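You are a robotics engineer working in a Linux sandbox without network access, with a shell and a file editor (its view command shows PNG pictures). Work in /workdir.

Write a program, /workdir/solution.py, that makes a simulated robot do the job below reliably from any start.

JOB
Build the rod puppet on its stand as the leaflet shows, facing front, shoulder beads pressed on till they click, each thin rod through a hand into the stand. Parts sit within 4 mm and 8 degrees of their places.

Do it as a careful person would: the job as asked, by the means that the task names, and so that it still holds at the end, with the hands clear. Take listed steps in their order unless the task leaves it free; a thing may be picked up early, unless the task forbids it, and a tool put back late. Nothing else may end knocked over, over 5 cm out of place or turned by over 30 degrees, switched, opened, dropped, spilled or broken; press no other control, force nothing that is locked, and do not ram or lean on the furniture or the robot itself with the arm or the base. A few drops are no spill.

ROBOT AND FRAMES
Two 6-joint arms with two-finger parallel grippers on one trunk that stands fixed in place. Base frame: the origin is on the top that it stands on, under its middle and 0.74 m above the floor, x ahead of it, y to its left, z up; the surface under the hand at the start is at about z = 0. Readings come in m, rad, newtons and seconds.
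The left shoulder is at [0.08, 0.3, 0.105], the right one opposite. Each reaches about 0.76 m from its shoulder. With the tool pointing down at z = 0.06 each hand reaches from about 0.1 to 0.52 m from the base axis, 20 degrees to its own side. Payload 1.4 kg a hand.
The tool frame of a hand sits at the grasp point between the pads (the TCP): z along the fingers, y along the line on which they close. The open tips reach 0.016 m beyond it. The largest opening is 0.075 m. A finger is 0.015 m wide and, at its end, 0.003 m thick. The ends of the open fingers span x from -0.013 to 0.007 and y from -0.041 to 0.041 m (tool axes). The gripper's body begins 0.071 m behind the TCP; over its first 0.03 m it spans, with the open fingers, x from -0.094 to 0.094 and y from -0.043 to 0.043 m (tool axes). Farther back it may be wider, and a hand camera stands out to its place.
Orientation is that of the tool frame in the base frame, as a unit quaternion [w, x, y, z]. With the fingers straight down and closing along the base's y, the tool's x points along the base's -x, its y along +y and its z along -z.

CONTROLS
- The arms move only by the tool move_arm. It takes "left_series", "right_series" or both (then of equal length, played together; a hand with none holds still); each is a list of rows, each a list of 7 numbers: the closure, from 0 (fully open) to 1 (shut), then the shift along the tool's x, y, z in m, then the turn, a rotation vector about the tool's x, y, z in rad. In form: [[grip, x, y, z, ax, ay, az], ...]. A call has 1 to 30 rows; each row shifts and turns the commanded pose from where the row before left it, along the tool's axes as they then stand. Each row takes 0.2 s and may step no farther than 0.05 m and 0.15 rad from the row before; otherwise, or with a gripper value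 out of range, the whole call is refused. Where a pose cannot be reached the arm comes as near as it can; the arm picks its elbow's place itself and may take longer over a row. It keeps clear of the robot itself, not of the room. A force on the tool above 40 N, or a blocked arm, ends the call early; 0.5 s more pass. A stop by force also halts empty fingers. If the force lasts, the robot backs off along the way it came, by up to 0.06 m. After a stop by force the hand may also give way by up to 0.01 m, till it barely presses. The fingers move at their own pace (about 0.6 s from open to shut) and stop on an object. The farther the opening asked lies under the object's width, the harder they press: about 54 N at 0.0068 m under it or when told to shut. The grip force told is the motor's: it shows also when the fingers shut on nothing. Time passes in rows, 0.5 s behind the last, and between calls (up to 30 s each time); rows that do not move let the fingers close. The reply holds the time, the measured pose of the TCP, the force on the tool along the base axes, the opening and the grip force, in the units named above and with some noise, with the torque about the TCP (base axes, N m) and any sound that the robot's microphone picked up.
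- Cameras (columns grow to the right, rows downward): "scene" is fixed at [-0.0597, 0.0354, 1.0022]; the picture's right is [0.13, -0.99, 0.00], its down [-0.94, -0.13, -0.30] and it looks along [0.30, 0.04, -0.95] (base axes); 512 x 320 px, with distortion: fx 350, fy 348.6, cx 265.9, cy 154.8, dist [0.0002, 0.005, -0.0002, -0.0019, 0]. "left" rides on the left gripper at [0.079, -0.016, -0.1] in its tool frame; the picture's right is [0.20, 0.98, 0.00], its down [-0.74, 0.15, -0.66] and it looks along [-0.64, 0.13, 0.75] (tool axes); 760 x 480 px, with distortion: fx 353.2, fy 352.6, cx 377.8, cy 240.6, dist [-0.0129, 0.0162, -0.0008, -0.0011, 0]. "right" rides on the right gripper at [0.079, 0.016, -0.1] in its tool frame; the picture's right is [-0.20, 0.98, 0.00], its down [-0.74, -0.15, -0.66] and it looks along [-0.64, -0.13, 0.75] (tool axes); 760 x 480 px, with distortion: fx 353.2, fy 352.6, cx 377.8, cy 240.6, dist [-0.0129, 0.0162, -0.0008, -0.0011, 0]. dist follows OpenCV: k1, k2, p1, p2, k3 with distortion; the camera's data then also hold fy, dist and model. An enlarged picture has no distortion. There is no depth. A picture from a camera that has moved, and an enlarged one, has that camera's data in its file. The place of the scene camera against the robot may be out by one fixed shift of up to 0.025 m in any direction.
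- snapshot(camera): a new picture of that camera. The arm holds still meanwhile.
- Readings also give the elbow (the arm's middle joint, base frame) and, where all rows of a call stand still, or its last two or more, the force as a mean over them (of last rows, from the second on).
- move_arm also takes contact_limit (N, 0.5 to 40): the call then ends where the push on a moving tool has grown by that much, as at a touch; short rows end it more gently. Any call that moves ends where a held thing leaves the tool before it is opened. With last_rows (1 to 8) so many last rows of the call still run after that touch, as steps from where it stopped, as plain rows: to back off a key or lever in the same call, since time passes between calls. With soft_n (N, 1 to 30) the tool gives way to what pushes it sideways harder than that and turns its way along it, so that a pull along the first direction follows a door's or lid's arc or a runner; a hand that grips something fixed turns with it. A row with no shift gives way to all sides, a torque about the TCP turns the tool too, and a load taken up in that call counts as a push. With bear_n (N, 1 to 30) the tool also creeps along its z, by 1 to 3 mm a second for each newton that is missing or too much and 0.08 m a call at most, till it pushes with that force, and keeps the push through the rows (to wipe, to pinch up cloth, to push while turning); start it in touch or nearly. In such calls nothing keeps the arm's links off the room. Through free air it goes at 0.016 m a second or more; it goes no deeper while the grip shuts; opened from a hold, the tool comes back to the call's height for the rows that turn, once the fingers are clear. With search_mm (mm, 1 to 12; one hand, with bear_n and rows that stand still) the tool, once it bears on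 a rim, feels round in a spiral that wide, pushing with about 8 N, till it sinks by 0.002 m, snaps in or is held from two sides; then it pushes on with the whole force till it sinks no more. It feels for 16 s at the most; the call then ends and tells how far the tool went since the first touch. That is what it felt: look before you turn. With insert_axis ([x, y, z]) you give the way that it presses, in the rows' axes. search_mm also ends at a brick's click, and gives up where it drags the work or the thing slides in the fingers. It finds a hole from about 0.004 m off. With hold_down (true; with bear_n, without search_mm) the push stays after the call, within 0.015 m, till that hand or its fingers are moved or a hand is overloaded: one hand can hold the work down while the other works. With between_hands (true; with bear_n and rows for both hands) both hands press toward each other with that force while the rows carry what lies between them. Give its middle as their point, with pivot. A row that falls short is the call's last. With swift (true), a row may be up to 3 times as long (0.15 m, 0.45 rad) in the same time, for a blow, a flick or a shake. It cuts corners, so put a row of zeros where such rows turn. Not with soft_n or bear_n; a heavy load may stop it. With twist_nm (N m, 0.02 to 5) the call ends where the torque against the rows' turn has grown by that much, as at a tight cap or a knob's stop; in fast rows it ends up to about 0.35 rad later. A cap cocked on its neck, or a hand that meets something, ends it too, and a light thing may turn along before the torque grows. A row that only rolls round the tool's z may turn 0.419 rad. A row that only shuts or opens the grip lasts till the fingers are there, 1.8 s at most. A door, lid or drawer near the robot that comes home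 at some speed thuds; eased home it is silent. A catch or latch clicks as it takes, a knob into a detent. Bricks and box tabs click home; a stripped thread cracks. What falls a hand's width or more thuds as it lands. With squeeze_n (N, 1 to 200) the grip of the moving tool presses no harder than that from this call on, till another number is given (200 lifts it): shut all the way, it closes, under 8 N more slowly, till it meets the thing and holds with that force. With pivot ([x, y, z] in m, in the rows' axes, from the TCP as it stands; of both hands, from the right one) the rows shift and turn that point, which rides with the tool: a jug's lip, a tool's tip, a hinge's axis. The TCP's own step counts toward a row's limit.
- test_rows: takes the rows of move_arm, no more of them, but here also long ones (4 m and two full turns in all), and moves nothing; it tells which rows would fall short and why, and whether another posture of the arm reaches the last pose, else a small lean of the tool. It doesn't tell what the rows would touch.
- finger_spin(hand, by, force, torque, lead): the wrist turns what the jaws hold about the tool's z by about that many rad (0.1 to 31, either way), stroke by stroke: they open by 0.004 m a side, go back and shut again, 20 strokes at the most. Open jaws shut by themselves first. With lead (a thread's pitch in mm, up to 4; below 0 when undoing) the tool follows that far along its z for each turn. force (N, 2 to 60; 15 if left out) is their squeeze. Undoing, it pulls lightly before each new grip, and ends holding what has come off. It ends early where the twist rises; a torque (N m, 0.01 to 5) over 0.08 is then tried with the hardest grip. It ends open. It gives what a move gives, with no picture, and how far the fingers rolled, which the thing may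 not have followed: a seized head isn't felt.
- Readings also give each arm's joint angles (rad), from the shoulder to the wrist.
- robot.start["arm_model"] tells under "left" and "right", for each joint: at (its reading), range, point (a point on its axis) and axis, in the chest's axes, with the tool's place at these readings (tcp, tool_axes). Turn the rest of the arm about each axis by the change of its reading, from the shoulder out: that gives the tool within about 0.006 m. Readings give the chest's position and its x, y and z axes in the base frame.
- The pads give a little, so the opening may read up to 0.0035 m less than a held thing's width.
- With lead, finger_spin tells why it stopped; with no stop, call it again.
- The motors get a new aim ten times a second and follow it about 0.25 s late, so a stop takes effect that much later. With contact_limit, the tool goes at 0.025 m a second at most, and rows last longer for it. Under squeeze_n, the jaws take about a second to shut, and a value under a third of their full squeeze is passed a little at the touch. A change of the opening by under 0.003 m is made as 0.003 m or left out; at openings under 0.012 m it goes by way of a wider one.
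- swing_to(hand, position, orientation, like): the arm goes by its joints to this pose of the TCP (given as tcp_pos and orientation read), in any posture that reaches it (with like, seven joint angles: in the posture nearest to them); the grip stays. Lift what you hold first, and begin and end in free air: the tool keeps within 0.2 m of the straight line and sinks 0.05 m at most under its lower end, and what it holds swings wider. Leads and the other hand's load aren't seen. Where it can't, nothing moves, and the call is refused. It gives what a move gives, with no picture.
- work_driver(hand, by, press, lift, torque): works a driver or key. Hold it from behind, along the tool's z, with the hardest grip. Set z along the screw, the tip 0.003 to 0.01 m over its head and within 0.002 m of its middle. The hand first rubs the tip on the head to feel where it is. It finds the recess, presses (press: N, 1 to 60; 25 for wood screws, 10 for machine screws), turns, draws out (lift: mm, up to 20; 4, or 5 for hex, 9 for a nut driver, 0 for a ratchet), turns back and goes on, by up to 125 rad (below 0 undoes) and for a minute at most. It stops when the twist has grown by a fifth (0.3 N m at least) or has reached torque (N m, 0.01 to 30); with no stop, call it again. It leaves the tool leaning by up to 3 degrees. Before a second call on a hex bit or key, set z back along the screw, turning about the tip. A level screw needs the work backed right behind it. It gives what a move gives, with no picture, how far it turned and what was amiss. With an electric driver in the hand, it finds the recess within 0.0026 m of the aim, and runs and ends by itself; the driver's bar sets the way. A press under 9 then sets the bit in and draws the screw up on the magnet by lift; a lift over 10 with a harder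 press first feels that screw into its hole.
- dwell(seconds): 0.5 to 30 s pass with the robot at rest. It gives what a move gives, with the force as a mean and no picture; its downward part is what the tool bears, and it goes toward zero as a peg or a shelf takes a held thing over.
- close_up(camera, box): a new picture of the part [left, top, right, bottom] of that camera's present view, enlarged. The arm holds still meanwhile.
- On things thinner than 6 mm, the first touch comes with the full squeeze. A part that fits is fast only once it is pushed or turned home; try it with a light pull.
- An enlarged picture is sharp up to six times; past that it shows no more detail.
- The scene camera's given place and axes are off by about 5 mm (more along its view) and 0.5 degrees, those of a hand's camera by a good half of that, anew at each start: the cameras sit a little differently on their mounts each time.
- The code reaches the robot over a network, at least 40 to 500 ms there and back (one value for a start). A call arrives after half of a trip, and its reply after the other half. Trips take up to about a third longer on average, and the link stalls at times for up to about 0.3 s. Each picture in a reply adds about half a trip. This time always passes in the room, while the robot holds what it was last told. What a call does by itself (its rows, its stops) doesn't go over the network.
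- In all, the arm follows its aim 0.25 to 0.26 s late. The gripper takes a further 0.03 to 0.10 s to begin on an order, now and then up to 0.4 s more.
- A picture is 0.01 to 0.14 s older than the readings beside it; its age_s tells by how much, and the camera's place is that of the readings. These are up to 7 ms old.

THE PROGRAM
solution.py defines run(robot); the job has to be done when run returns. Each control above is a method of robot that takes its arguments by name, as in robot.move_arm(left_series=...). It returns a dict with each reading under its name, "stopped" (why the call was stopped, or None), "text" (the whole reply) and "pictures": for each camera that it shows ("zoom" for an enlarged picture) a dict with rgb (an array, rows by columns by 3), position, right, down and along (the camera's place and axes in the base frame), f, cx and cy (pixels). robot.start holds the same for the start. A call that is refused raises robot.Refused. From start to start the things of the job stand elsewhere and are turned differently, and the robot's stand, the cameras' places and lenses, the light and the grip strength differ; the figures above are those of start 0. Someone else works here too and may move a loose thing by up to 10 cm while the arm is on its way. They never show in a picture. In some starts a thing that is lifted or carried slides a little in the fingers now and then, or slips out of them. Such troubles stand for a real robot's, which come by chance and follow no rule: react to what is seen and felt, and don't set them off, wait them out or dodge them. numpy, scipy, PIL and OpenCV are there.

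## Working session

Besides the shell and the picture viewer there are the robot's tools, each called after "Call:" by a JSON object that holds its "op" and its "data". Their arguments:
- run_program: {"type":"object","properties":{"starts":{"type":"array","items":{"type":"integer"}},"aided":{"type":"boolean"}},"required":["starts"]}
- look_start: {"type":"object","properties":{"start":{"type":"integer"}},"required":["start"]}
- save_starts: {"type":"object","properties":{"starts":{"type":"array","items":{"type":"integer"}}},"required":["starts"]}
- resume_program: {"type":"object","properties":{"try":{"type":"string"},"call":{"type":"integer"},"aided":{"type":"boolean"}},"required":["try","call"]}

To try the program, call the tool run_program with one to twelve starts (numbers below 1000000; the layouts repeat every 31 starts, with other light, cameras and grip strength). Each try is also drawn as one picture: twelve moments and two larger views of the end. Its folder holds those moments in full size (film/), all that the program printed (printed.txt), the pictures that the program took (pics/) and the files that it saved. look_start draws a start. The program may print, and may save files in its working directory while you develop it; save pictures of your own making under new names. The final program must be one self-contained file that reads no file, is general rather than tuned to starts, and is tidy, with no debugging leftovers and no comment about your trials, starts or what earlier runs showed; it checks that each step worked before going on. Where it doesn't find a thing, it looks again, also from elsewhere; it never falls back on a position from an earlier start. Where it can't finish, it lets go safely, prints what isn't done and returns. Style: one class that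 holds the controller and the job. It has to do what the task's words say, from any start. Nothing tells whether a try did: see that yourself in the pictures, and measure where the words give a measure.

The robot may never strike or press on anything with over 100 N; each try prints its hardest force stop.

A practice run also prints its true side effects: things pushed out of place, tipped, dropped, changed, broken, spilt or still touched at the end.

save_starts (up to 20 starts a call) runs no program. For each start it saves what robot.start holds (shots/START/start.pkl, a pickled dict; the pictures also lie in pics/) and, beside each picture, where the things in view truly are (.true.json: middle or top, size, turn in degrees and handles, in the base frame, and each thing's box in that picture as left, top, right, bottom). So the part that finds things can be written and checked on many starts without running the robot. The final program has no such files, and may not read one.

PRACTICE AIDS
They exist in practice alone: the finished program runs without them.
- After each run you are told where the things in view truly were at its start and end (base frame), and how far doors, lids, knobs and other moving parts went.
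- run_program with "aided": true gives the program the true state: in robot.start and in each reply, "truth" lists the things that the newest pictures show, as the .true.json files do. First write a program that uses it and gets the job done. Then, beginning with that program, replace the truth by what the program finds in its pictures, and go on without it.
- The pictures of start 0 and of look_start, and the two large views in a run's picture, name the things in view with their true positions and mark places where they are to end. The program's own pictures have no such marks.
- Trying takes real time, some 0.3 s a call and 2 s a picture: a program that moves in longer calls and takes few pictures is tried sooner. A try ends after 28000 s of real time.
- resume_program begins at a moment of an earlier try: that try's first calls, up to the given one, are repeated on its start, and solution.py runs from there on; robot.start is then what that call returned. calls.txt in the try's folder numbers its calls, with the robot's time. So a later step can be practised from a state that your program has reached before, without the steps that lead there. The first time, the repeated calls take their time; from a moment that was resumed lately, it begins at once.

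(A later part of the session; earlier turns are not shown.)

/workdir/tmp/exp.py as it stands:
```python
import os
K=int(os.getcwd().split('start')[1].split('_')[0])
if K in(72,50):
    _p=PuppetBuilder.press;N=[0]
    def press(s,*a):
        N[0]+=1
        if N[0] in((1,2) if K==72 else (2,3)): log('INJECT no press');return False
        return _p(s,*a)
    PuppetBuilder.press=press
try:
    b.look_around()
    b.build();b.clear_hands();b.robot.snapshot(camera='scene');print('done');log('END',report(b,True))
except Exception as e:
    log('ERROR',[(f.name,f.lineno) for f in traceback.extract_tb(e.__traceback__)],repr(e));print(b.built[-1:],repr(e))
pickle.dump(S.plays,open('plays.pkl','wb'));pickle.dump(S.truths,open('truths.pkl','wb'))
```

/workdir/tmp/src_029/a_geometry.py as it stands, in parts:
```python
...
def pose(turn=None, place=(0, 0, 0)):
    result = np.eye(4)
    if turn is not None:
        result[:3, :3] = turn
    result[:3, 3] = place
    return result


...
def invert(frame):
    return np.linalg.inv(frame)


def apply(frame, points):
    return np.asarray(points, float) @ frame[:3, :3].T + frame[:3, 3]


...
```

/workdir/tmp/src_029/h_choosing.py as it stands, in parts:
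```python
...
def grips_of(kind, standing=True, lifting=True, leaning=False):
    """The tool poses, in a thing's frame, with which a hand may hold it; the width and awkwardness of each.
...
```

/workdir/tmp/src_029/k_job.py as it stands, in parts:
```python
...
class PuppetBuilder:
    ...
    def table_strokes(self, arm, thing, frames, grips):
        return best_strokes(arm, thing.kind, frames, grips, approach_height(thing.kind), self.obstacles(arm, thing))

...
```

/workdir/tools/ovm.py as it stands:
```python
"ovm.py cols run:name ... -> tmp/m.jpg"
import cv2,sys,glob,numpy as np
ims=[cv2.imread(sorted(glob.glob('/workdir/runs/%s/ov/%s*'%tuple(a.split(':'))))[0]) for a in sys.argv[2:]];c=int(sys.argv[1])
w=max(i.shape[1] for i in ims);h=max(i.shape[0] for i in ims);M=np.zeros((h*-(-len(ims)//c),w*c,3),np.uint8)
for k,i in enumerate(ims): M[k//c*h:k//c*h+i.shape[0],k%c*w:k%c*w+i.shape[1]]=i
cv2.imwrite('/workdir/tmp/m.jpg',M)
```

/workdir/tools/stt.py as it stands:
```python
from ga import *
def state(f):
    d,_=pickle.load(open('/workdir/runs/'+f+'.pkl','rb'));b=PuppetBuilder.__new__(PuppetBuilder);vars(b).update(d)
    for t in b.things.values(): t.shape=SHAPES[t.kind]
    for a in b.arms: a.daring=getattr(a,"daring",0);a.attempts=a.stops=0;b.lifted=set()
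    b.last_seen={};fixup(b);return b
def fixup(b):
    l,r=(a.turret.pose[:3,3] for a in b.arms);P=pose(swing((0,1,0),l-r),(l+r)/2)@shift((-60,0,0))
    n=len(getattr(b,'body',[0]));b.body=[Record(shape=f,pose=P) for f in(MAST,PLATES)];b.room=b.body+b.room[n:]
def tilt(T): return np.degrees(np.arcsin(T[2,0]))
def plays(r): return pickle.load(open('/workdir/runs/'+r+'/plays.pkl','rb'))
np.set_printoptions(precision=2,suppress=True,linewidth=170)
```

Call:
{"op": "run_program", "data": {"starts": [99,55,97,82,104,74,127,75,177,72,50,79]}}

```text
start 99: the program ran to its end; ended at 1269 s after 779 calls; force stops 0; side effects: none; picture: runs/029_start99/film.png
truly, at the start (base frame, m): thick main rod middle [0.442, -0.16, 0.101], turned -103.0 degrees; batik puppet skirt middle [0.493, 0.208, 0.039], turned 153.0 degrees; red sash ring middle [0.229, 0.12, 0.007], turned 173.0 degrees; green puppet torso middle [0.551, 0.404, 0.027], turned -101.0 degrees; blue collar middle [0.404, 0.412, 0.006], turned 107.0 degrees; white-faced puppet head middle [0.459, 0.304, 0.036], turned -13.0 degrees; gold puppet crown middle [0.321, 0.276, 0.021], turned 8.0 degrees; red-cuffed puppet arm middle [0.146, -0.097, 0.054], turned -62.0 degrees; thin hand rod middle [0.425, -0.236, 0.07], turned -103.0 degrees; blue-cuffed puppet arm middle [0.188, -0.179, 0.054], turned -63.0 degrees; thin hand rod middle [0.409, -0.297, 0.07], turned -104.0 degrees; red shoulder bead middle [0.292, -0.38, 0.008], turned 69.0 degrees; red shoulder bead middle [0.288, -0.197, 0.008], turned -67.0 degrees; rod holder middle [0.42, -0.232, 0.013], turned -103.0 degrees; white paint tin middle [0.604, -0.414, 0.025], turned -59.0 degrees; red paint tin middle [0.639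, -0.353, 0.025], turned -99.0 degrees
truly, at the end (base frame, m): batik puppet skirt middle [0.38, 0.054, 0.065], turned 126.0 degrees; red sash ring middle [0.38, 0.054, 0.111], turned -118.0 degrees; green puppet torso middle [0.38, 0.054, 0.144], turned -100.0 degrees; blue collar middle [0.38, 0.054, 0.174], turned 46.0 degrees; white-faced puppet head middle [0.383, 0.054, 0.216], turned -101.0 degrees; gold puppet crown middle [0.381, 0.055, 0.261], turned -83.0 degrees; red-cuffed puppet arm middle [0.366, 0.094, 0.133], turned -102.0 degrees; thin hand rod middle [0.343, 0.101, 0.07], turned -90.0 degrees; blue-cuffed puppet arm middle [0.353, 0.022, 0.132], turned -99.0 degrees; thin hand rod middle [0.33, 0.022, 0.07], turned -59.0 degrees; red shoulder bead middle [0.386, 0.083, 0.171], turned -161.0 degrees; red shoulder bead middle [0.375, 0.026, 0.171], turned -77.0 degrees; arm holder middle [0.174, -0.135, 0.042], turned -62.0 degrees; rod holder middle [0.421, -0.232, 0.013], turned -103.0 degrees
done

start 55: the program ran to its end; ended at 1526 s after 885 calls; force stops 0; side effects: none; picture: runs/029_start55/film.png
truly, at the start (base frame, m): thick main rod middle [0.386, -0.099, 0.101], turned -112.0 degrees; batik puppet skirt middle [0.205, 0.483, 0.039], turned 119.0 degrees; red sash ring middle [0.281, 0.267, 0.007], turned -32.0 degrees; green puppet torso middle [0.599, 0.387, 0.027], turned 113.0 degrees; white-faced puppet head middle [0.491, 0.281, 0.036], turned 106.0 degrees; gold puppet crown middle [0.31, 0.479, 0.021], turned -171.0 degrees; red-cuffed puppet arm middle [0.178, -0.081, 0.054], turned -123.0 degrees; thin hand rod middle [0.358, -0.171, 0.07], turned -112.0 degrees; blue-cuffed puppet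 arm middle [0.127, -0.158, 0.054], turned -124.0 degrees; thin hand rod middle [0.332, -0.236, 0.07], turned -112.0 degrees; red shoulder bead middle [0.401, -0.291, 0.008], turned -138.0 degrees; red shoulder bead middle [0.357, -0.339, 0.008], turned -129.0 degrees; rod holder middle [0.354, -0.167, 0.013], turned -112.0 degrees; white paint tin middle [0.568, -0.379, 0.025], turned -59.0 degrees; red paint tin middle [0.604, -0.318, 0.025], turned -99.0 degrees; arm holder middle [0.16, -0.124, 0.042], turned -124.0 degrees
truly, at the end (base frame, m): batik puppet skirt middle [0.345, 0.09, 0.065], turned 109.0 degrees; red sash ring middle [0.345, 0.089, 0.111], turned 6.0 degrees; green puppet torso middle [0.346, 0.09, 0.144], turned -102.0 degrees; blue collar middle [0.346, 0.089, 0.174], turned 85.0 degrees; white-faced puppet head middle [0.348, 0.09, 0.216], turned -101.0 degrees; gold puppet crown middle [0.345, 0.09, 0.261], turned 79.0 degrees; red-cuffed puppet arm middle [0.332, 0.129, 0.133], turned -103.0 degrees; thin hand rod middle [0.309, 0.137, 0.07], turned -79.0 degrees; blue-cuffed puppet arm middle [0.318, 0.057, 0.132], turned -97.0 degrees; thin hand rod middle [0.296, 0.057, 0.07], turned -79.0 degrees; red shoulder bead middle [0.34, 0.061, 0.171], turned -89.0 degrees; red shoulder bead middle [0.352, 0.118, 0.171], turned -92.0 degrees; arm holder middle [0.159, -0.124, 0.042], turned -123.0 degrees; rod holder middle [0.354, -0.167, 0.013], turned -112.0 degrees; white paint tin middle [0.568, -0.379, 0.025], turned -59.0 degrees
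done

start 97: the program ran to its end; ended at 1325 s after 812 calls; force stops 0; side effects: none; picture: runs/029_start97/film.png
truly, at the start (base frame, m): thick main rod middle [0.381, -0.271, 0.101], turned -90.0 degrees; batik puppet skirt middle [0.239, 0.214, 0.039], turned 86.0 degrees; red sash ring middle [0.122, 0.047, 0.007], turned 10.0 degrees; green puppet torso middle [0.257, 0.388, 0.027], turned -61.0 degrees; blue collar middle [0.172, -0.04, 0.006], turned -71.0 degrees; white-faced puppet head middle [0.226, 0.03, 0.036], turned -48.0 degrees; gold puppet crown middle [0.493, 0.196, 0.021], turned -71.0 degrees; red-cuffed puppet arm middle [0.222, -0.274, 0.054], turned -86.0 degrees; thin hand rod middle [0.382, -0.349, 0.07], turned -90.0 degrees; blue-cuffed puppet arm middle [0.229, -0.366, 0.054], turned -86.0 degrees; thin hand rod middle [0.383, -0.419, 0.07], turned -90.0 degrees; rod holder middle [0.377, -0.346, 0.013], turned -90.0 degrees; arm holder middle [0.235, -0.32, 0.042], turned -86.0 degrees; puppet leaflet middle [0.621, -0.097, 0.133], turned -99.0 degrees; white paint tin middle [0.568, -0.52, 0.025], turned -59.0 degrees
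truly, at the end (base frame, m): blue collar middle [0.346, -0.051, 0.174], turned -60.0 degrees; white-faced puppet head middle [0.349, -0.052, 0.216], turned -99.0 degrees; gold puppet crown middle [0.347, -0.051, 0.261], turned -110.0 degrees; blue-cuffed puppet arm middle [0.319, -0.085, 0.133], turned -95.0 degrees; arm holder middle [0.237, -0.32, 0.042], turned -86.0 degrees; rod holder middle [0.377, -0.346, 0.013], turned -89.0 degrees
done

start 82: the program ran to its end; ended at 1712 s after 854 calls; force stops 0; side effects: none; picture: runs/029_start82/film.png
truly, at the start (base frame, m): thick main rod middle [0.316, -0.18, 0.101], turned -87.0 degrees; batik puppet skirt middle [0.182, -0.01, 0.039], turned 113.0 degrees; red sash ring middle [0.458, 0.295, 0.007], turned -23.0 degrees; green puppet torso middle [0.356, 0.347, 0.027], turned -105.0 degrees; blue collar middle [0.291, 0.226, 0.006], turned -71.0 degrees; white-faced puppet head middle [0.222, 0.172, 0.036], turned 67.0 degrees; gold puppet crown middle [0.504, 0.438, 0.021], turned -103.0 degrees; red-cuffed puppet arm middle [0.203, -0.159, 0.054], turned -135.0 degrees; thin hand rod middle [0.32, -0.257, 0.07], turned -87.0 degrees; blue-cuffed puppet arm middle [0.137, -0.224, 0.054], turned -136.0 degrees; thin hand rod middle [0.324, -0.327, 0.07], turned -87.0 degrees; red shoulder bead middle [0.149, -0.329, 0.008], turned 149.0 degrees; red shoulder bead middle [0.212, -0.392, 0.008], turned 166.0 degrees; rod holder middle [0.315, -0.255, 0.013], turned -87.0 degrees; red paint tin middle [0.568, -0.353, 0.025], turned -99.0 degrees; white paint tin middle [0.533, -0.414, 0.025], turned -59.0 degrees
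truly, at the end (base frame, m): batik puppet skirt middle [0.31, 0.054, 0.065], turned -173.0 degrees; red sash ring middle [0.31, 0.054, 0.111], turned -68.0 degrees; green puppet torso middle [0.31, 0.054, 0.144], turned -98.0 degrees; blue collar middle [0.31, 0.054, 0.174], turned -38.0 degrees; white-faced puppet head middle [0.312, 0.054, 0.216], turned -99.0 degrees; gold puppet crown middle [0.309, 0.054, 0.261], turned -164.0 degrees; red-cuffed puppet arm middle [0.294, 0.093, 0.133], turned -102.0 degrees; thin hand rod middle [0.272, 0.101, 0.07], turned -110.0 degrees; blue-cuffed puppet arm middle [0.283, 0.022, 0.133], turned -98.0 degrees; thin hand rod middle [0.26, 0.022, 0.07], turned -40.0 degrees; red shoulder bead middle [0.314, 0.083, 0.171], turned 168.0 degrees; red shoulder bead middle [0.306, 0.025, 0.171], turned -54.0 degrees; rod holder middle [0.315, -0.255, 0.013], turned -87.0 degrees; arm holder middle [0.179, -0.198, 0.042], turned -136.0 degrees; white paint tin middle [0.533, -0.414, 0.025], turned -59.0 degrees
done

start 104: the program ran to its end; ended at 1370 s after 853 calls; force stops 0; side effects: none; picture: runs/029_start104/film.png
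truly, at the start (base frame, m): thick main rod middle [0.377, -0.11, 0.101], turned -100.0 degrees; batik puppet skirt middle [0.177, 0.141, 0.039], turned 168.0 degrees; red sash ring middle [0.252, 0.388, 0.007], turned -16.0 degrees; green puppet torso middle [0.543, 0.432, 0.027], turned -168.0 degrees; blue collar middle [0.44, 0.505, 0.006], turned -54.0 degrees; white-faced puppet head middle [0.376, 0.35, 0.036], turned -40.0 degrees; gold puppet crown middle [0.268, 0.545, 0.021], turned 3.0 degrees; red-cuffed puppet arm middle [0.179, -0.094, 0.054], turned -87.0 degrees; thin hand rod middle [0.363, -0.187, 0.07], turned -101.0 degrees; blue-cuffed puppet arm middle [0.183, -0.186, 0.054], turned -88.0 degrees; thin hand rod middle [0.35, -0.256, 0.07], turned -101.0 degrees; rod holder middle [0.358, -0.183, 0.013], turned -100.0 degrees; white paint tin middle [0.568, -0.379, 0.025], turned -59.0 degrees; red paint tin middle [0.604, -0.318, 0.025], turned -99.0 degrees; arm holder middle [0.19, -0.139, 0.042], turned -87.0 degrees; puppet leaflet middle [0.621, 0.044, 0.133], turned -99.0 degrees
truly, at the end (base frame, m): batik puppet skirt middle [0.345, 0.09, 0.065], turned -103.0 degrees; red sash ring middle [0.345, 0.09, 0.111], turned -7.0 degrees; green puppet torso middle [0.346, 0.091, 0.144], turned -100.0 degrees; blue collar middle [0.345, 0.091, 0.174], turned -134.0 degrees; white-faced puppet head middle [0.348, 0.09, 0.216], turned -98.0 degrees; gold puppet crown middle [0.346, 0.09, 0.261], turned -57.0 degrees; red-cuffed puppet arm middle [0.331, 0.13, 0.133], turned -102.0 degrees; thin hand rod middle [0.308, 0.137, 0.07], turned -70.0 degrees; blue-cuffed puppet arm middle [0.318, 0.058, 0.133], turned -97.0 degrees; thin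 hand rod middle [0.295, 0.058, 0.07], turned -70.0 degrees; red shoulder bead middle [0.35, 0.119, 0.171], turned -83.0 degrees; arm holder middle [0.19, -0.14, 0.042], turned -88.0 degrees; rod holder middle [0.358, -0.183, 0.013], turned -100.0 degrees; white paint tin middle [0.568, -0.379, 0.025], turned -59.0 degrees
done

start 74: the program ran to its end; ended at 1576 s after 994 calls; force stops 0; side effects: none; picture: runs/029_start74/film.png
truly, at the start (base frame, m): thick main rod middle [0.409, -0.11, 0.101], turned -113.0 degrees; batik puppet skirt middle [0.54, 0.395, 0.039], turned -41.0 degrees; red sash ring middle [0.451, 0.224, 0.007], turned 119.0 degrees; green puppet torso middle [0.19, 0.123, 0.027], turned -46.0 degrees; blue collar middle [0.321, 0.515, 0.006], turned 178.0 degrees; white-faced puppet head middle [0.208, 0.537, 0.036], turned 145.0 degrees; gold puppet crown middle [0.287, 0.256, 0.021], turned 3.0 degrees; red-cuffed puppet arm middle [0.21, -0.114, 0.054], turned -119.0 degrees; thin hand rod middle [0.379, -0.181, 0.07], turned -113.0 degrees; blue-cuffed puppet arm middle [0.165, -0.194, 0.054], turned -120.0 degrees; thin hand rod middle [0.351, -0.245, 0.07], turned -113.0 degrees; rod holder middle [0.375, -0.177, 0.013], turned -113.0 degrees; white paint tin middle [0.568, -0.379, 0.025], turned -59.0 degrees; red paint tin middle [0.604, -0.318, 0.025], turned -99.0 degrees; arm holder middle [0.195, -0.158, 0.042], turned -119.0 degrees; puppet leaflet middle [0.621, 0.044, 0.133], turned -99.0 degrees
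truly, at the end (base frame, m): batik puppet skirt middle [0.346, 0.089, 0.065], turned -81.0 degrees; red sash ring middle [0.346, 0.089, 0.111], turned 80.0 degrees; green puppet torso middle [0.346, 0.089, 0.144], turned -102.0 degrees; blue collar middle [0.346, 0.089, 0.174], turned 88.0 degrees; white-faced puppet head middle [0.349, 0.089, 0.216], turned -101.0 degrees; gold puppet crown middle [0.346, 0.09, 0.261], turned -89.0 degrees; red-cuffed puppet arm middle [0.332, 0.128, 0.133], turned -102.0 degrees; thin hand rod middle [0.309, 0.137, 0.07], turned -80.0 degrees; blue-cuffed puppet arm middle [0.317, 0.057, 0.133], turned -98.0 degrees; thin hand rod middle [0.295, 0.057, 0.07], turned -59.0 degrees; red shoulder bead middle [0.352, 0.118, 0.171], turned -121.0 degrees; red shoulder bead middle [0.34, 0.061, 0.171], turned -100.0 degrees; arm holder middle [0.196, -0.159, 0.042], turned -119.0 degrees; rod holder middle [0.375, -0.176, 0.013], turned -113.0 degrees; white paint tin middle [0.568, -0.379, 0.025], turned -59.0 degrees
done

start 127: the program ran to its end; ended at 1376 s after 739 calls; force stops 0; side effects: none; picture: runs/029_start127/film.png
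truly, at the start (base frame, m): thick main rod middle [0.427, -0.06, 0.101], turned -99.0 degrees; batik puppet skirt middle [0.442, 0.297, 0.039], turned 144.0 degrees; red sash ring middle [0.259, 0.256, 0.007], turned 62.0 degrees; green puppet torso middle [0.466, 0.526, 0.027], turned -64.0 degrees; blue collar middle [0.236, 0.172, 0.006], turned 169.0 degrees; white-faced puppet head middle [0.35, 0.237, 0.036], turned 156.0 degrees; gold puppet crown middle [0.277, 0.494, 0.021], turned -99.0 degrees; red-cuffed puppet arm middle [0.248, -0.023, 0.054], turned -89.0 degrees; thin hand rod middle [0.415, -0.137, 0.07], turned -99.0 degrees; blue-cuffed puppet arm middle [0.249, -0.115, 0.054], turned -90.0 degrees; thin hand rod middle [0.404, -0.206, 0.07], turned -99.0 degrees; rod holder middle [0.41, -0.133, 0.013], turned -99.0 degrees; white paint tin middle [0.604, -0.343, 0.025], turned -59.0 degrees; red paint tin middle [0.639, -0.282, 0.025], turned -99.0 degrees; arm holder middle [0.258, -0.069, 0.042], turned -90.0 degrees; puppet leaflet middle [0.656, 0.08, 0.133], turned -99.0 degrees
truly, at the end (base frame, m): batik puppet skirt middle [0.381, 0.124, 0.065], turned 147.0 degrees; red sash ring middle [0.381, 0.125, 0.111], turned -17.0 degrees; green puppet torso middle [0.381, 0.125, 0.144], turned -99.0 degrees; blue collar middle [0.38, 0.125, 0.174], turned -131.0 degrees; white-faced puppet head middle [0.382, 0.125, 0.216], turned -101.0 degrees; gold puppet crown middle [0.379, 0.125, 0.261], turned -130.0 degrees; red-cuffed puppet arm middle [0.365, 0.165, 0.133], turned -104.0 degrees; thin hand rod middle [0.343, 0.173, 0.07], turned -79.0 degrees; blue-cuffed puppet arm middle [0.354, 0.092, 0.133], turned -96.0 degrees;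 thin hand rod middle [0.331, 0.091, 0.07], turned -60.0 degrees; red shoulder bead middle [0.385, 0.153, 0.171], turned 76.0 degrees; red shoulder bead middle [0.376, 0.096, 0.171], turned -165.0 degrees; arm holder middle [0.259, -0.069, 0.042], turned -89.0 degrees; rod holder middle [0.41, -0.133, 0.013], turned -99.0 degrees
done

start 75: the program ran to its end; ended at 1400 s after 788 calls; force stops 0; side effects: none; picture: runs/029_start75/film.png
truly, at the start (base frame, m): thick main rod middle [0.389, -0.198, 0.101], turned -96.0 degrees; batik puppet skirt middle [0.318, 0.193, 0.039], turned 135.0 degrees; red sash ring middle [0.137, 0.0, 0.007], turned -120.0 degrees; green puppet torso middle [0.208, 0.047, 0.027], turned 67.0 degrees; white-faced puppet head middle [0.408, 0.363, 0.036], turned -65.0 degrees; gold puppet crown middle [0.46, 0.205, 0.021], turned -69.0 degrees; red-cuffed puppet arm middle [0.14, -0.158, 0.054], turned -67.0 degrees; thin hand rod middle [0.382, -0.275, 0.07], turned -96.0 degrees; blue-cuffed puppet arm middle [0.175, -0.243, 0.054], turned -68.0 degrees; thin hand rod middle [0.375, -0.345, 0.07], turned -96.0 degrees; red shoulder bead middle [0.186, -0.34, 0.008], turned 101.0 degrees; red shoulder bead middle [0.215, -0.31, 0.008], turned -148.0 degrees; rod holder middle [0.377, -0.272, 0.013], turned -96.0 degrees; red paint tin middle [0.604, -0.388, 0.025], turned -99.0 degrees; white paint tin middle [0.568, -0.449, 0.025], turned -59.0 degrees; arm holder middle [0.166, -0.197, 0.042], turned -68.0 degrees
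truly, at the end (base frame, m): batik puppet skirt middle [0.346, 0.019, 0.065], turned 154.0 degrees; red sash ring middle [0.345, 0.019, 0.111], turned -111.0 degrees; green puppet torso middle [0.346, 0.019, 0.144], turned -100.0 degrees; blue collar middle [0.345, 0.019, 0.174], turned -112.0 degrees; white-faced puppet head middle [0.348, 0.018, 0.216], turned -99.0 degrees; gold puppet crown middle [0.345, 0.019, 0.261], turned -107.0 degrees; red-cuffed puppet arm middle [0.331, 0.058, 0.133], turned -102.0 degrees; thin hand rod middle [0.309, 0.065, 0.07], turned -100.0 degrees; blue-cuffed puppet arm middle [0.318, -0.013, 0.133], turned -99.0 degrees; thin hand rod middle [0.295, -0.013, 0.07], turned -50.0 degrees; red shoulder bead middle [0.351, 0.047, 0.171], turned 83.0 degrees; red shoulder bead middle [0.341, -0.01, 0.171], turned -156.0 degrees; arm holder middle [0.167, -0.196, 0.042], turned -68.0 degrees; rod holder middle [0.377, -0.272, 0.013], turned -96.0 degrees
done

start 177: the program ran to its end; ended at 1527 s after 869 calls; force stops 0; side effects: none; picture: runs/029_start177/film.png
truly, at the start (base frame, m): thick main rod middle [0.367, -0.29, 0.101], turned -114.0 degrees; batik puppet skirt middle [0.394, 0.102, 0.039], turned 91.0 degrees; red sash ring middle [0.299, 0.084, 0.007], turned -29.0 degrees; green puppet torso middle [0.48, 0.179, 0.027], turned -35.0 degrees; blue collar middle [0.194, 0.129, 0.006], turned 86.0 degrees; white-faced puppet head middle [0.37, 0.233, 0.036], turned -123.0 degrees; gold puppet crown middle [0.316, 0.395, 0.021], turned -1.0 degrees; red-cuffed puppet arm middle [0.282, -0.229, 0.054], turned -117.0 degrees; thin hand rod middle [0.336, -0.361, 0.07], turned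 -114.0 degrees; blue-cuffed puppet arm middle [0.24, -0.311, 0.054], turned -118.0 degrees; thin hand rod middle [0.308, -0.425, 0.07], turned -114.0 degrees; rod holder middle [0.332, -0.357, 0.013], turned -114.0 degrees; arm holder middle [0.269, -0.274, 0.042], turned -117.0 degrees; red paint tin middle [0.604, -0.459, 0.025], turned -99.0 degrees; puppet leaflet middle [0.621, -0.097, 0.133], turned -99.0 degrees; white paint tin middle [0.568, -0.52, 0.025], turned -59.0 degrees
truly, at the end (base frame, m): batik puppet skirt middle [0.345, -0.052, 0.065], turned 101.0 degrees; red sash ring middle [0.346, -0.052, 0.111], turned -49.0 degrees; green puppet torso middle [0.345, -0.052, 0.144], turned -99.0 degrees; blue collar middle [0.346, -0.052, 0.174], turned 57.0 degrees; white-faced puppet head middle [0.348, -0.051, 0.216], turned -98.0 degrees; gold puppet crown middle [0.345, -0.051, 0.261], turned -20.0 degrees; red-cuffed puppet arm middle [0.33, -0.012, 0.133], turned -103.0 degrees; thin hand rod middle [0.309, -0.005, 0.07], turned -90.0 degrees; blue-cuffed puppet arm middle [0.318, -0.084, 0.133], turned -98.0 degrees; thin hand rod middle [0.296, -0.085, 0.07], turned -40.0 degrees; red shoulder bead middle [0.341, -0.081, 0.171], turned 54.0 degrees; arm holder middle [0.269, -0.274, 0.042], turned -117.0 degrees; rod holder middle [0.333, -0.357, 0.013], turned -114.0 degrees
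done

start 72: the program ran to its end; ended at 1621 s after 830 calls; force stops 0; side effects: none; picture: runs/029_start72/film.png
truly, at the start (base frame, m): thick main rod middle [0.383, -0.278, 0.101], turned -100.0 degrees; batik puppet skirt middle [0.3, 0.109, 0.039], turned -116.0 degrees; red sash ring middle [0.202, 0.209, 0.007], turned -11.0 degrees; green puppet torso middle [0.581, 0.351, 0.027], turned 94.0 degrees; blue collar middle [0.443, 0.175, 0.006], turned 165.0 degrees; white-faced puppet head middle [0.192, -0.033, 0.036], turned -131.0 degrees; gold puppet crown middle [0.461, 0.328, 0.021], turned -31.0 degrees; red-cuffed puppet arm middle [0.25, -0.25, 0.054], turned -91.0 degrees; thin hand rod middle [0.37, -0.354, 0.07], turned -100.0 degrees; blue-cuffed puppet arm middle [0.249, -0.342, 0.054], turned -91.0 degrees; thin hand rod middle [0.358, -0.423, 0.07], turned -100.0 degrees; rod holder middle [0.365, -0.351, 0.013], turned -100.0 degrees; arm holder middle [0.259, -0.296, 0.042], turned -91.0 degrees; red paint tin middle [0.604, -0.459, 0.025], turned -99.0 degrees; puppet leaflet middle [0.621, -0.097, 0.133], turned -99.0 degrees; white paint tin middle [0.568, -0.52, 0.025], turned -59.0 degrees
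truly, at the end (base frame, m): red sash ring middle [0.346, -0.051, 0.111], turned -102.0 degrees; green puppet torso middle [0.346, -0.051, 0.144], turned -99.0 degrees; blue collar middle [0.346, -0.051, 0.174], turned 137.0 degrees; white-faced puppet head middle [0.349, -0.051, 0.216], turned -99.0 degrees; gold puppet crown middle [0.346, -0.05, 0.261], turned -90.0 degrees; red-cuffed puppet arm middle [0.33, -0.011, 0.133], turned -102.0 degrees; blue-cuffed puppet arm middle [0.319, -0.084, 0.133], turned -96.0 degrees; thin hand rod middle [0.296, -0.085, 0.07], turned -40.0 degrees; red shoulder bead middle [0.35, -0.022, 0.171], turned -84.0 degrees; arm holder middle [0.259, -0.296, 0.042], turned -91.0 degrees; rod holder middle [0.366, -0.351, 0.013], turned -100.0 degrees
done

start 50: the program ran to its end; ended at 1494 s after 848 calls; force stops 0; side effects: none; picture: runs/029_start50/film.png
truly, at the start (base frame, m): thick main rod middle [0.371, -0.4, 0.101], turned -116.0 degrees; batik puppet skirt middle [0.366, -0.007, 0.039], turned 8.0 degrees; red sash ring middle [0.445, 0.234, 0.007], turned 25.0 degrees; green puppet torso middle [0.474, 0.101, 0.027], turned -47.0 degrees; blue collar middle [0.158, -0.15, 0.006], turned -21.0 degrees; white-faced puppet head middle [0.235, 0.157, 0.036], turned -34.0 degrees; gold puppet crown middle [0.352, 0.121, 0.021], turned 14.0 degrees; red-cuffed puppet arm middle [0.173, -0.342, 0.054], turned -115.0 degrees; thin hand rod middle [0.352, -0.468, 0.07], turned -113.0 degrees; blue-cuffed puppet arm middle [0.134, -0.426, 0.054], turned -115.0 degrees; thin hand rod middle [0.324, -0.532, 0.07], turned -113.0 degrees; red shoulder bead middle [0.198, -0.536, 0.008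], turned 88.0 degrees; red shoulder bead middle [0.169, -0.581, 0.008], turned -120.0 degrees; arm holder middle [0.162, -0.388, 0.042], turned -115.0 degrees; rod holder middle [0.348, -0.463, 0.013], turned -113.0 degrees; folded yellow t-shirt middle [0.374, 0.649, 0.031], turned -98.0 degrees
truly, at the end (base frame, m): batik puppet skirt middle [0.346, -0.194, 0.065], turned 30.0 degrees; red sash ring middle [0.346, -0.194, 0.111], turned 6.0 degrees; green puppet torso middle [0.346, -0.194, 0.144], turned -99.0 degrees; blue collar middle [0.345, -0.194, 0.174], turned -176.0 degrees; white-faced puppet head middle [0.347, -0.194, 0.216], turned -101.0 degrees; gold puppet crown middle [0.345, -0.194, 0.261], turned -17.0 degrees; red-cuffed puppet arm middle [0.33, -0.154, 0.133], turned -101.0 degrees; thin hand rod middle [0.308, -0.147, 0.07], turned -80.0 degrees; blue-cuffed puppet arm middle [0.319, -0.227, 0.133], turned -96.0 degrees; thin hand rod middle [0.295, -0.227, 0.07], turned -38.0 degrees; red shoulder bead middle [0.35, -0.165, 0.171], turned 176.0 degrees; arm holder middle [0.161, -0.388, 0.042], turned -115.0 degrees; rod holder middle [0.348, -0.463, 0.013], turned -113.0 degrees; folded yellow t-shirt middle [0.374, 0.649, 0.031], turned -98.0 degrees; folded yellow t-shirt middle [0.382, 0.649, 0.01], turned -101.0 degrees
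done

start 79: the program ran to its end; ended at 1365 s after 805 calls; force stops 0; side effects: none; picture: runs/029_start79/film.png
truly, at the start (base frame, m): thick main rod middle [0.425, -0.138, 0.101], turned -110.0 degrees; batik puppet skirt middle [0.246, 0.054, 0.039], turned 170.0 degrees; red sash ring middle [0.24, 0.239, 0.007], turned 115.0 degrees; green puppet torso middle [0.321, 0.503, 0.027], turned 95.0 degrees; blue collar middle [0.203, 0.154, 0.006], turned 63.0 degrees; white-faced puppet head middle [0.387, 0.409, 0.036], turned 16.0 degrees; gold puppet crown middle [0.527, 0.411, 0.021], turned 29.0 degrees; red-cuffed puppet arm middle [0.279, -0.141, 0.054], turned -124.0 degrees; thin hand rod middle [0.399, -0.211, 0.07], turned -110.0 degrees; blue-cuffed puppet arm middle [0.227, -0.217, 0.054], turned -124.0 degrees; thin hand rod middle [0.375, -0.277, 0.07], turned -110.0 degrees; rod holder middle [0.395, -0.207, 0.013], turned -110.0 degrees; arm holder middle [0.261, -0.184, 0.042], turned -124.0 degrees; white paint tin middle [0.604, -0.414, 0.025], turned -59.0 degrees; red paint tin middle [0.639, -0.353, 0.025], turned -99.0 degrees; puppet leaflet middle [0.656, 0.009, 0.133], turned -99.0 degrees
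truly, at the end (base frame, m): batik puppet skirt middle [0.381, 0.053, 0.065], turned 147.0 degrees; red sash ring middle [0.381, 0.054, 0.111], turned 162.0 degrees; green puppet torso middle [0.381, 0.054, 0.144], turned -99.0 degrees; blue collar middle [0.38, 0.054, 0.174], turned -6.0 degrees; white-faced puppet head middle [0.383, 0.053, 0.216], turned -99.0 degrees; gold puppet crown middle [0.38, 0.053, 0.261], turned -20.0 degrees; red-cuffed puppet arm middle [0.365, 0.093, 0.133], turned -101.0 degrees; thin hand rod middle [0.344, 0.1, 0.07], turned -91.0 degrees; blue-cuffed puppet arm middle [0.353, 0.022, 0.133], turned -98.0 degrees; thin hand rod middle [0.33, 0.022, 0.07], turned -71.0 degrees; arm holder middle [0.262, -0.185, 0.042], turned -124.0 degrees; rod holder middle [0.395, -0.207, 0.013], turned -110.0 degrees
done
```

```bash
cd /workdir; rm tmp/exp.py; for r in runs/029*; do echo "== $r"; grep "SETBACK\|STOPPED\|INJECT\|press \|FORGET\|TEXT\|spot(\|turn " $r/log.txt | grep -v "heard: .*\(snap\|click\)" | cut -c1-150; done
```

```text
== runs/029_start104
 261  460 plan torso left tilt -24 w29 cost 11.9 at(563 440 0) spot(196 88) 
 479  793 press True
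 489  810 plan second bead right tilt 18 w14 cost 12.7 at(142 -227 -0) spot(150 7) 
 551  902 press True
 562  920 plan torso left tilt -35 w14 cost 2.3 at(369 123 164)  turn torso 5
== runs/029_start127
 417  788 press True
 464  866 press True
== runs/029_start177
 236  455 SETBACK pick Missing the torso is not between the fingers
 236  455 FORGET torso
 445  788 press True
 457  808 SETBACK plan Setback no arm can take the second bead
 459  808 SETBACK plan Setback no arm can take the second bead
 461  808 SETBACK plan Setback no arm can take the second bead
 463  808 SETBACK plan Missing the bead cannot be taken where it seems to be
 463  808 FORGET bead
 480  808 plan second bead right tilt 18 w14 cost 17.0 at(118 -387 0) spot(184 -156) 
 544  969 press True
 556  991 plan torso right tilt -29 w14 cost 2.0 at(338 -96 164)  turn torso 7
== runs/029_start50
 338  644 plan blue arm right tilt 6 w15 cost 9.2 at(167 -435 73)  turn blue arm -147
 445  827 press True
 486  893 INJECT no press
 489  893 INJECT no press
 527  956 press True
 544  986 SETBACK pick Missing the collar is not where it was
 544  986 FORGET collar
== runs/029_start55
 226  404 plan torso left tilt -35 w64 cost 13.4 at(588 393 0) spot(159 80) 
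 264  471 SETBACK pick Missing the torso is not where it was
 264  471 FORGET torso
 475  846 press True
 519  913 press True
 555  960 SETBACK measure Setback the main rod is not seen
 584 1003 plan head left tilt -30 w10 cost 9.6 at(481 286 0) spot(135 87) 
 849 1469 plan second thin rod left tilt -48 w12 cost 1.7 at(279 59 6)  turn second thin rod 0
== runs/029_start72
 177  383 SETBACK pick Missing the sash is not where it was
 177  383 FORGET sash
 236  488 plan torso left tilt -29 w64 cost 12.0 at(577 362 0) spot(122 27) 
 436  863 INJECT no press
 441  871 INJECT no press
 473  933 press True
 518 1015 press True
 527 1031 plan torso right tilt -29 w14 cost 2.1 at(332 -73 164)  turn torso 4
== runs/029_start74
 266  449 plan torso right tilt -42 w29 cost 2.1 at(340 92 118)  turn torso 21
 388  641 TEXT left hand out of reach, approached as far as the arm can: row 2 (row 2: the arm would meet the other arm; short by 0.008 m and 0.017 ra
 388  641 SETBACK pick Setback the left arm was stopped
 392  650 plan first bead right tilt 12 w14 cost 9.7 at(164 -297 -0) spot(140 44) 
 461  749 press True
 509  818 press True
 520  839 plan torso left tilt -29 w14 cost 2.1 at(341 121 164)  turn torso -7
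 584  925 plan head left tilt -24 w10 cost 8.8 at(201 549 0) spot(194 149) 
 954 1527 plan first thin rod left tilt -42 w12 cost 1.4 at(301 139 6)  turn first thin rod 0
== runs/029_start75
 224  420 plan torso left tilt -12 w29 cost 10.3 at(210 60 0) spot(210 60) 
 257  478 SETBACK pick Missing the torso is not where it was
 257  478 FORGET torso
 455  825 press True
 498  891 press True
== runs/029_start79
 261  463 plan torso left tilt -53 w29 cost 2.6 at(409 54 118)  turn torso -39
 372  635 SETBACK plan Setback no arm can take the first bead
 373  635 plan first bead right tilt 24 w14 cost 18.9 at(166 -278 -0) spot(144 -27) 
 439  753 press True
 483  822 press True
 640 1073 SETBACK pick Setback the left hand does not get to the first thin rod
== runs/029_start82
 306  639 plan blue arm left tilt -48 w15 cost 14.0 at(159 -256 72)  turn blue arm 33
 374  776 plan first bead right tilt 24 w14 cost 10.9 at(152 -349 -0) spot(136 -74) 
 408  841 SETBACK pick Missing the bead is not where it was
 408  841 FORGET bead
 476  972 press True
 520 1052 press True
 532 1076 plan torso left tilt -29 w14 cost 2.1 at(311 66 164)  turn torso -13
 594 1189 plan head left tilt -30 w10 cost 9.2 at(226 154 -0) spot(303 243) 
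== runs/029_start97
 243  440 plan torso left tilt -12 w29 cost 9.9 at(264 397 0) spot(133 87) 
 434  729 press True
 444  746 plan second bead right tilt 6 w14 cost 10.5 at(42 -428 0) spot(190 -135) 
 505  842 press True
 513  854 plan torso right tilt -29 w14 cost 2.0 at(345 -77 164)  turn torso 6
== runs/029_start99
 439  725 press True
 485  790 press True
```

View /workdir/runs/029_start97/film.png

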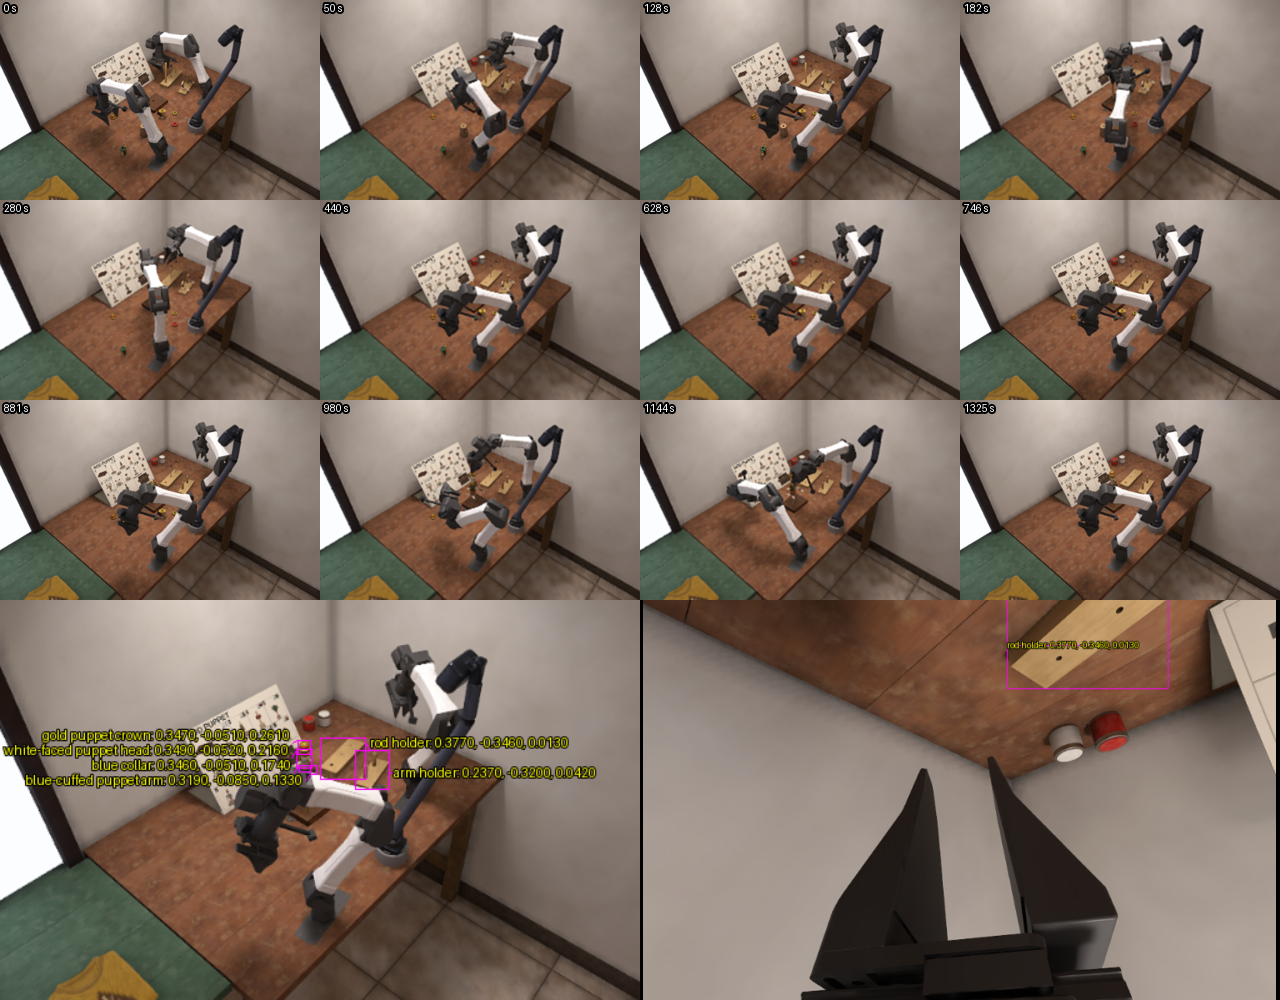

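```bash
cd /workdir; for k in 55 75 82 177 50 72; do echo "== $k"; grep -B7 -A4 "SETBACK pick Missing" runs/029_start$k/log.txt | cut -c1-150; done; grep "find.*bead" runs/029_start177/log.txt; grep -B12 -A8 "main rod is not seen" runs/029_start55/log.txt | cut -c1-190;  ls runs/029_start97/ov | tail -8; ls runs/029_start97/pics | tail -4
```

```text
== 55
 249  444   carry 0.0 (-0.2 -0.3 -0.9) F (1 1 2) op 62.4
 250  446   carry 0.0 (0.2 0.9 2.8) F (-3 2 3) op 62.4
 250  446 let go
 255  450   fit l torso s77/260 d(-2.7 -0.6 0.3) r(0.0 0.0 -0.7)
 259  462 plan torso right tilt -48 w29 cost 5.7 at(157 80 0)  
 264  471   fit r torso s7/260 d(3.1 1.9 0.0) r(0.0 0.0 1.7)
 264  471   fit r torso s8/260 d(14.8 -8.7 -0.2) r(0.0 0.0 6.5)
 264  471 SETBACK pick Missing the torso is not where it was
 264  471 FORGET torso
 281  478 find torso False ('0.35', '(199 39 0)')
 286  504 explore 1 [('left', True), ('left', 0)]
 286  504 find torso True ('0.35', '(198 39 0)')
== 75
 243  454   carry 0.0 (-0.8 -0.5 0.3) F (-1 -0 2) op 29.0
 244  456   carry 0.0 (-0.4 -0.8 1.9) F (-0 -0 6) op 29.0
 244  456 let go
 249  460   fit l torso s74/260 d(0.1 0.8 0.1) r(0.0 -0.0 -0.7)
 252  467 plan torso right tilt -48 w29 cost 5.4 at(210 60 0)  
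 257  478   fit r torso s3/260 d(0.2 -1.2 0.0) r(0.0 -0.0 -1.7)
 257  478   fit r torso s4/260 d(-1.0 -6.2 -0.0) r(0.0 0.0 -3.5)
 257  478 SETBACK pick Missing the torso is not where it was
 257  478 FORGET torso
 275  486 find torso False ('0.33', '(197 137 -0)')
 280  514 explore 1 [('right', True), ('right', 0)]
 280  514 find torso True ('0.44', '(197 136 0)')
== 82
 394  815   carry 0.0 (0.7 1.1 -0.5) F (0 -1 2) op 12.3
 395  817   carry 0.0 (1.7 0.6 1.5) F (-1 -2 3) op 12.3
 395  817 let go
 400  823   fit r bead s58/75 d(0.0 -0.2 -0.0) r(-0.0 -0.0 -0.0)
 403  831 plan first bead left tilt -29 w14 cost 5.1 at(138 -74 0)  
 408  841   fit l bead s12/94 d(-1.7 0.0 -0.0) r(-0.0 0.0 -0.0)
 408  841   fit l bead s12/94 d(-2.3 -0.7 -0.0) r(-0.0 0.0 -0.0)
 408  841 SETBACK pick Missing the bead is not where it was
 408  841 FORGET bead
 427  852 find first bead False ('0.26', '(161 26 4)')
 432  880 explore 1 [('right', True), ('right', 0)]
 432  880 find first bead True ('0.46', '(167 23 -0)')
== 177
 217  419 home sash top (-0.0 -0.0) h 0.0  | yaws | true 
 217  419 === STEP a torso cpu 62
 222  431 plan torso left tilt -53 w64 cost 8.2 at(484 167 0)  
 227  442   fit l torso s55/260 d(-0.7 -1.5 0.6) r(0.0 0.0 -0.6)
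 227  442   fit l torso s55/260 d(-1.0 -1.9 1.2) r(0.0 0.0 -0.7)
 231  446   fit l torso s31/260 d(2.2 -0.7 1.2) r(0.0 0.0 -2.5)
 231  446   fit l torso s31/260 d(3.2 -3.8 1.5) r(0.0 0.0 -1.3)
 236  455 SETBACK pick Missing the torso is not between the fingers
 236  455 FORGET torso
 258  468 find torso True ('0.60', '(498 158 0)')
 258  468 chest 0.00
 263  484 chest 0.78
== 50
 532  961 === STEP s torso cpu 118
 534  961   fit rl beaded torso s69/520 d(-0.1 0.1 0.9) r(-0.2 -0.2 -0.0)
 534  961 home torso top (-0.0 -0.0) h 0.0 yaw 3.0 | yaws 3 2 5 | true 
 534  961 === STEP a collar cpu 118
 539  976 plan collar right tilt -29 w34 cost 3.5 at(170 -153 -0)  
 544  986   fit r collar s2/220 d(0.3 -0.0 0.0) r(-0.0 -0.0 0.0)
 544  986   fit r collar s2/222 d(0.6 -0.2 0.0) r(-0.0 -0.0 -0.0)
 544  986 SETBACK pick Missing the collar is not where it was
 544  986 FORGET collar
 561  994 find collar True ('0.56', '(115 -164 0)')
 561  994 plan collar right tilt 29 w34 cost 7.1 at(115 -164 0)  
 566 1007   fit r collar s77/199 d(-0.2 -0.3 0.1) r(-0.0 -0.0 -0.0)
== 72
 156  336 let go
 166  356   fit rll skirt s75/715 d(0.4 0.3 0.2) r(-0.6 -0.3 -0.0)
 166  356 home skirt top (-0.0 0.0) h 0.0  | yaws | true 
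 166  356 === STEP a sash cpu 49
 172  372 plan sash left tilt -48 w39 cost 6.5 at(195 218 -0)  
 177  383   fit l sash s6/260 d(2.2 -0.6 0.0) r(0.0 0.0 -0.0)
 177  383   fit l sash s6/260 d(2.5 -0.5 -0.0) r(0.0 0.0 -0.0)
 177  383 SETBACK pick Missing the sash is not where it was
 177  383 FORGET sash
 191  391 find sash True ('0.28', '(139 267 0)')
 191  391 plan sash right tilt -48 w39 cost 7.2 at(139 267 0)  
 197  413   fit r sash s58/260 d(-0.7 -0.0 0.1) r(-0.0 -0.0 -0.0)
  47   78 find first bead True ('0.50', '(188 -462 -0)')
  47   78 find second bead True ('0.52', '(118 -387 -0)')
 480  808 find second bead True ('0.24', '(118 -387 0)')
 548  951   fit l collar s74/180 d(0.1 -0.1 1.0) r(1.3 0.1 -0.0)
 548  951   fit l collar s77/170 d(0.1 -0.1 1.9) r(2.3 0.0 -0.0)
 552  958   align scene (-8.3 0.4 -2.0)
 552  958   fit ls main rod s37/6 d(-0.3 -0.4 0.0) r(-0.0 0.0 -0.0) collar s37/359 d(-5.7 0.6 -3.3) r(-0.4 -0.2 -0.0)
 552  958   fit ls main rod s39/6 d(-0.2 -0.3 0.0) r(-0.0 0.0 -0.0) collar s37/365 d(-5.6 0.2 -4.3) r(-3.9 -0.3 -0.0)
 552  958   fit ls main rod s64/14 d(-0.8 -1.2 0.0) r(-0.0 0.0 -0.0) collar s41/384 d(-1.1 -1.2 -17.3) r(-6.8 -0.6 -0.1)
 552  958  measured (-6.4 2.1 13.9) tilt (-0.5 1.6) (-0.0 0.0)
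 553  960   carry 8.0 (0.4 0.0 7.0) F (-3 2 -4) op 34.2
 555  960   align scene (-12.2 1.0 -3.0)
 555  960   fit ls main rod s10/25 d(-0.4 0.3 0.0) r(0.0 0.0 -0.0) collar s39/369 d(-2.6 -0.0 -4.3) r(-0.8 -0.0 0.0)
 555  960   fit ls main rod s57/22 d(0.0 -0.3 0.1) r(-0.0 0.0 -0.0) collar s42/323 d(0.7 -1.4 -15.6) r(-4.7 0.0 0.0)
 555  960   fit ls main rod s10/11 d(-0.1 -0.2 -0.0) r(-0.0 0.0 -0.0) collar s39/368 d(-2.4 -0.8 -5.9) r(-5.7 0.0 0.0)
 555  960 SETBACK measure Setback the main rod is not seen
 557  962   fit l collar s50/184 d(-0.0 0.0 1.0) r(0.6 0.1 -0.0)
 557  962   fit l collar s52/182 d(0.0 -0.0 2.0) r(0.9 0.1 -0.0)
 563  971   fit lr main rod s89/31 d(-1.0 0.9 -0.0) r(0.2 0.1 0.0) collar s53/414 d(5.8 -1.6 1.7) r(0.0 -0.4 0.0)
 563  971   fit lr main rod s89/32 d(-0.7 0.8 -0.0) r(0.2 0.1 0.0) collar s53/414 d(5.7 -1.8 1.8) r(0.1 -0.5 0.0)
 563  971  measured (7.5 -1.1 18.9) tilt (-0.3 0.2) (0.1 -0.2)
 564  974   carry 8.0 (0.7 0.6 8.2) F (5 -1 4) op 34.2
 567  974   align scene (-8.1 1.0 -2.0)
 567  974   fit lsr main rod s84/54 d(-0.2 0.1 0.0) r(0.1 0.0 0.0) collar s45/534 d(0.4 0.6 0.1) r(0.7 0.0 -0.0)
0798_redarm.jpg
0798_thinrod.jpg
0801_beadedtorso.jpg
0801_bluearm.jpg
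0801_thinrod.jpg
0804_head.jpg
0807_crown.jpg
0807_head.jpg
855_zoom.json
855_zoom.png
860_scene.json
860_scene.png
```

```bash
cd /workdir; python tools/ovm.py 2 029_start177:0227 029_start177:0231 029_start55:0552 029_start55:0555 029_start97:0798 029_start97:0801; cat > tmp/m22.py <<'E'
import sys;sys.path.insert(0,'/workdir/tools')
from mock import *
for r in ('029_start177','026_start146'):
  b=state(r+'/state_a_second_bead');t=b.things['second bead'];a=b.arms[1]
  print(r,t.pose[:3,3],apply(invert(a.footing),t.pose[:3,3]),a.offsets)
  for d in(0,4,8,12,16):
    for x in b.arms: x.daring=d
    g=grips_of('bead',True,leaning=d>0);s=b.table_strokes(a,t,[t.pose],g);ok=np.flatnonzero(np.isfinite(s.costs[0]))
    print(d,[(round(tilt(g[k].tool)),round(g[k].tool[2,1],1),round(s.costs[0,k],1)) for k in ok][:12],len(ok))
E
OPENBLAS_NUM_THREADS=1 python tmp/m22.py | sed 's/np.float64//g'; grep "bead" runs/026_start146/log.txt | grep "plan\|SETB"
```

```text
029_start177 [ 118.4  -387.34   -0.1 ] [ 112.37 -371.15    4.77] [-0.01  0.02 -0.02  0.04  0.01 -0.02]
0 [] 0
4 [] 0
8 [] 0
12 [] 0
16 [(12, (0.2), (6.7)), (18, (0.2), (6.7))] 2
026_start146 [ 131.26 -368.07   -0.11] [ 113.7  -369.5     3.84] [-0.    0.02 -0.02  0.04  0.01 -0.02]
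0 [] 0
4 [] 0
8 [] 0
12 [(18, (0.2), (2.7))] 1
16 [(12, (0.2), (6.6)), (18, (0.2), (2.7)), (24, (0.2), (2.7))] 3
 381  662 plan first bead right tilt -29 w14 cost 5.0 at(201 -442 -0)  
 422  723 SETBACK plan Setback no arm can take the second bead
 423  723 SETBACK plan Setback no arm can take the second bead
 424  723 SETBACK plan Setback no arm can take the second bead
 425  723 plan second bead right tilt 18 w14 cost 17.4 at(131 -368 -0) spot(206 -132) 
 455  806 plan second bead right tilt -29 w14 cost 4.6 at(206 -134 0)  
```

View /workdir/tmp/m.jpg

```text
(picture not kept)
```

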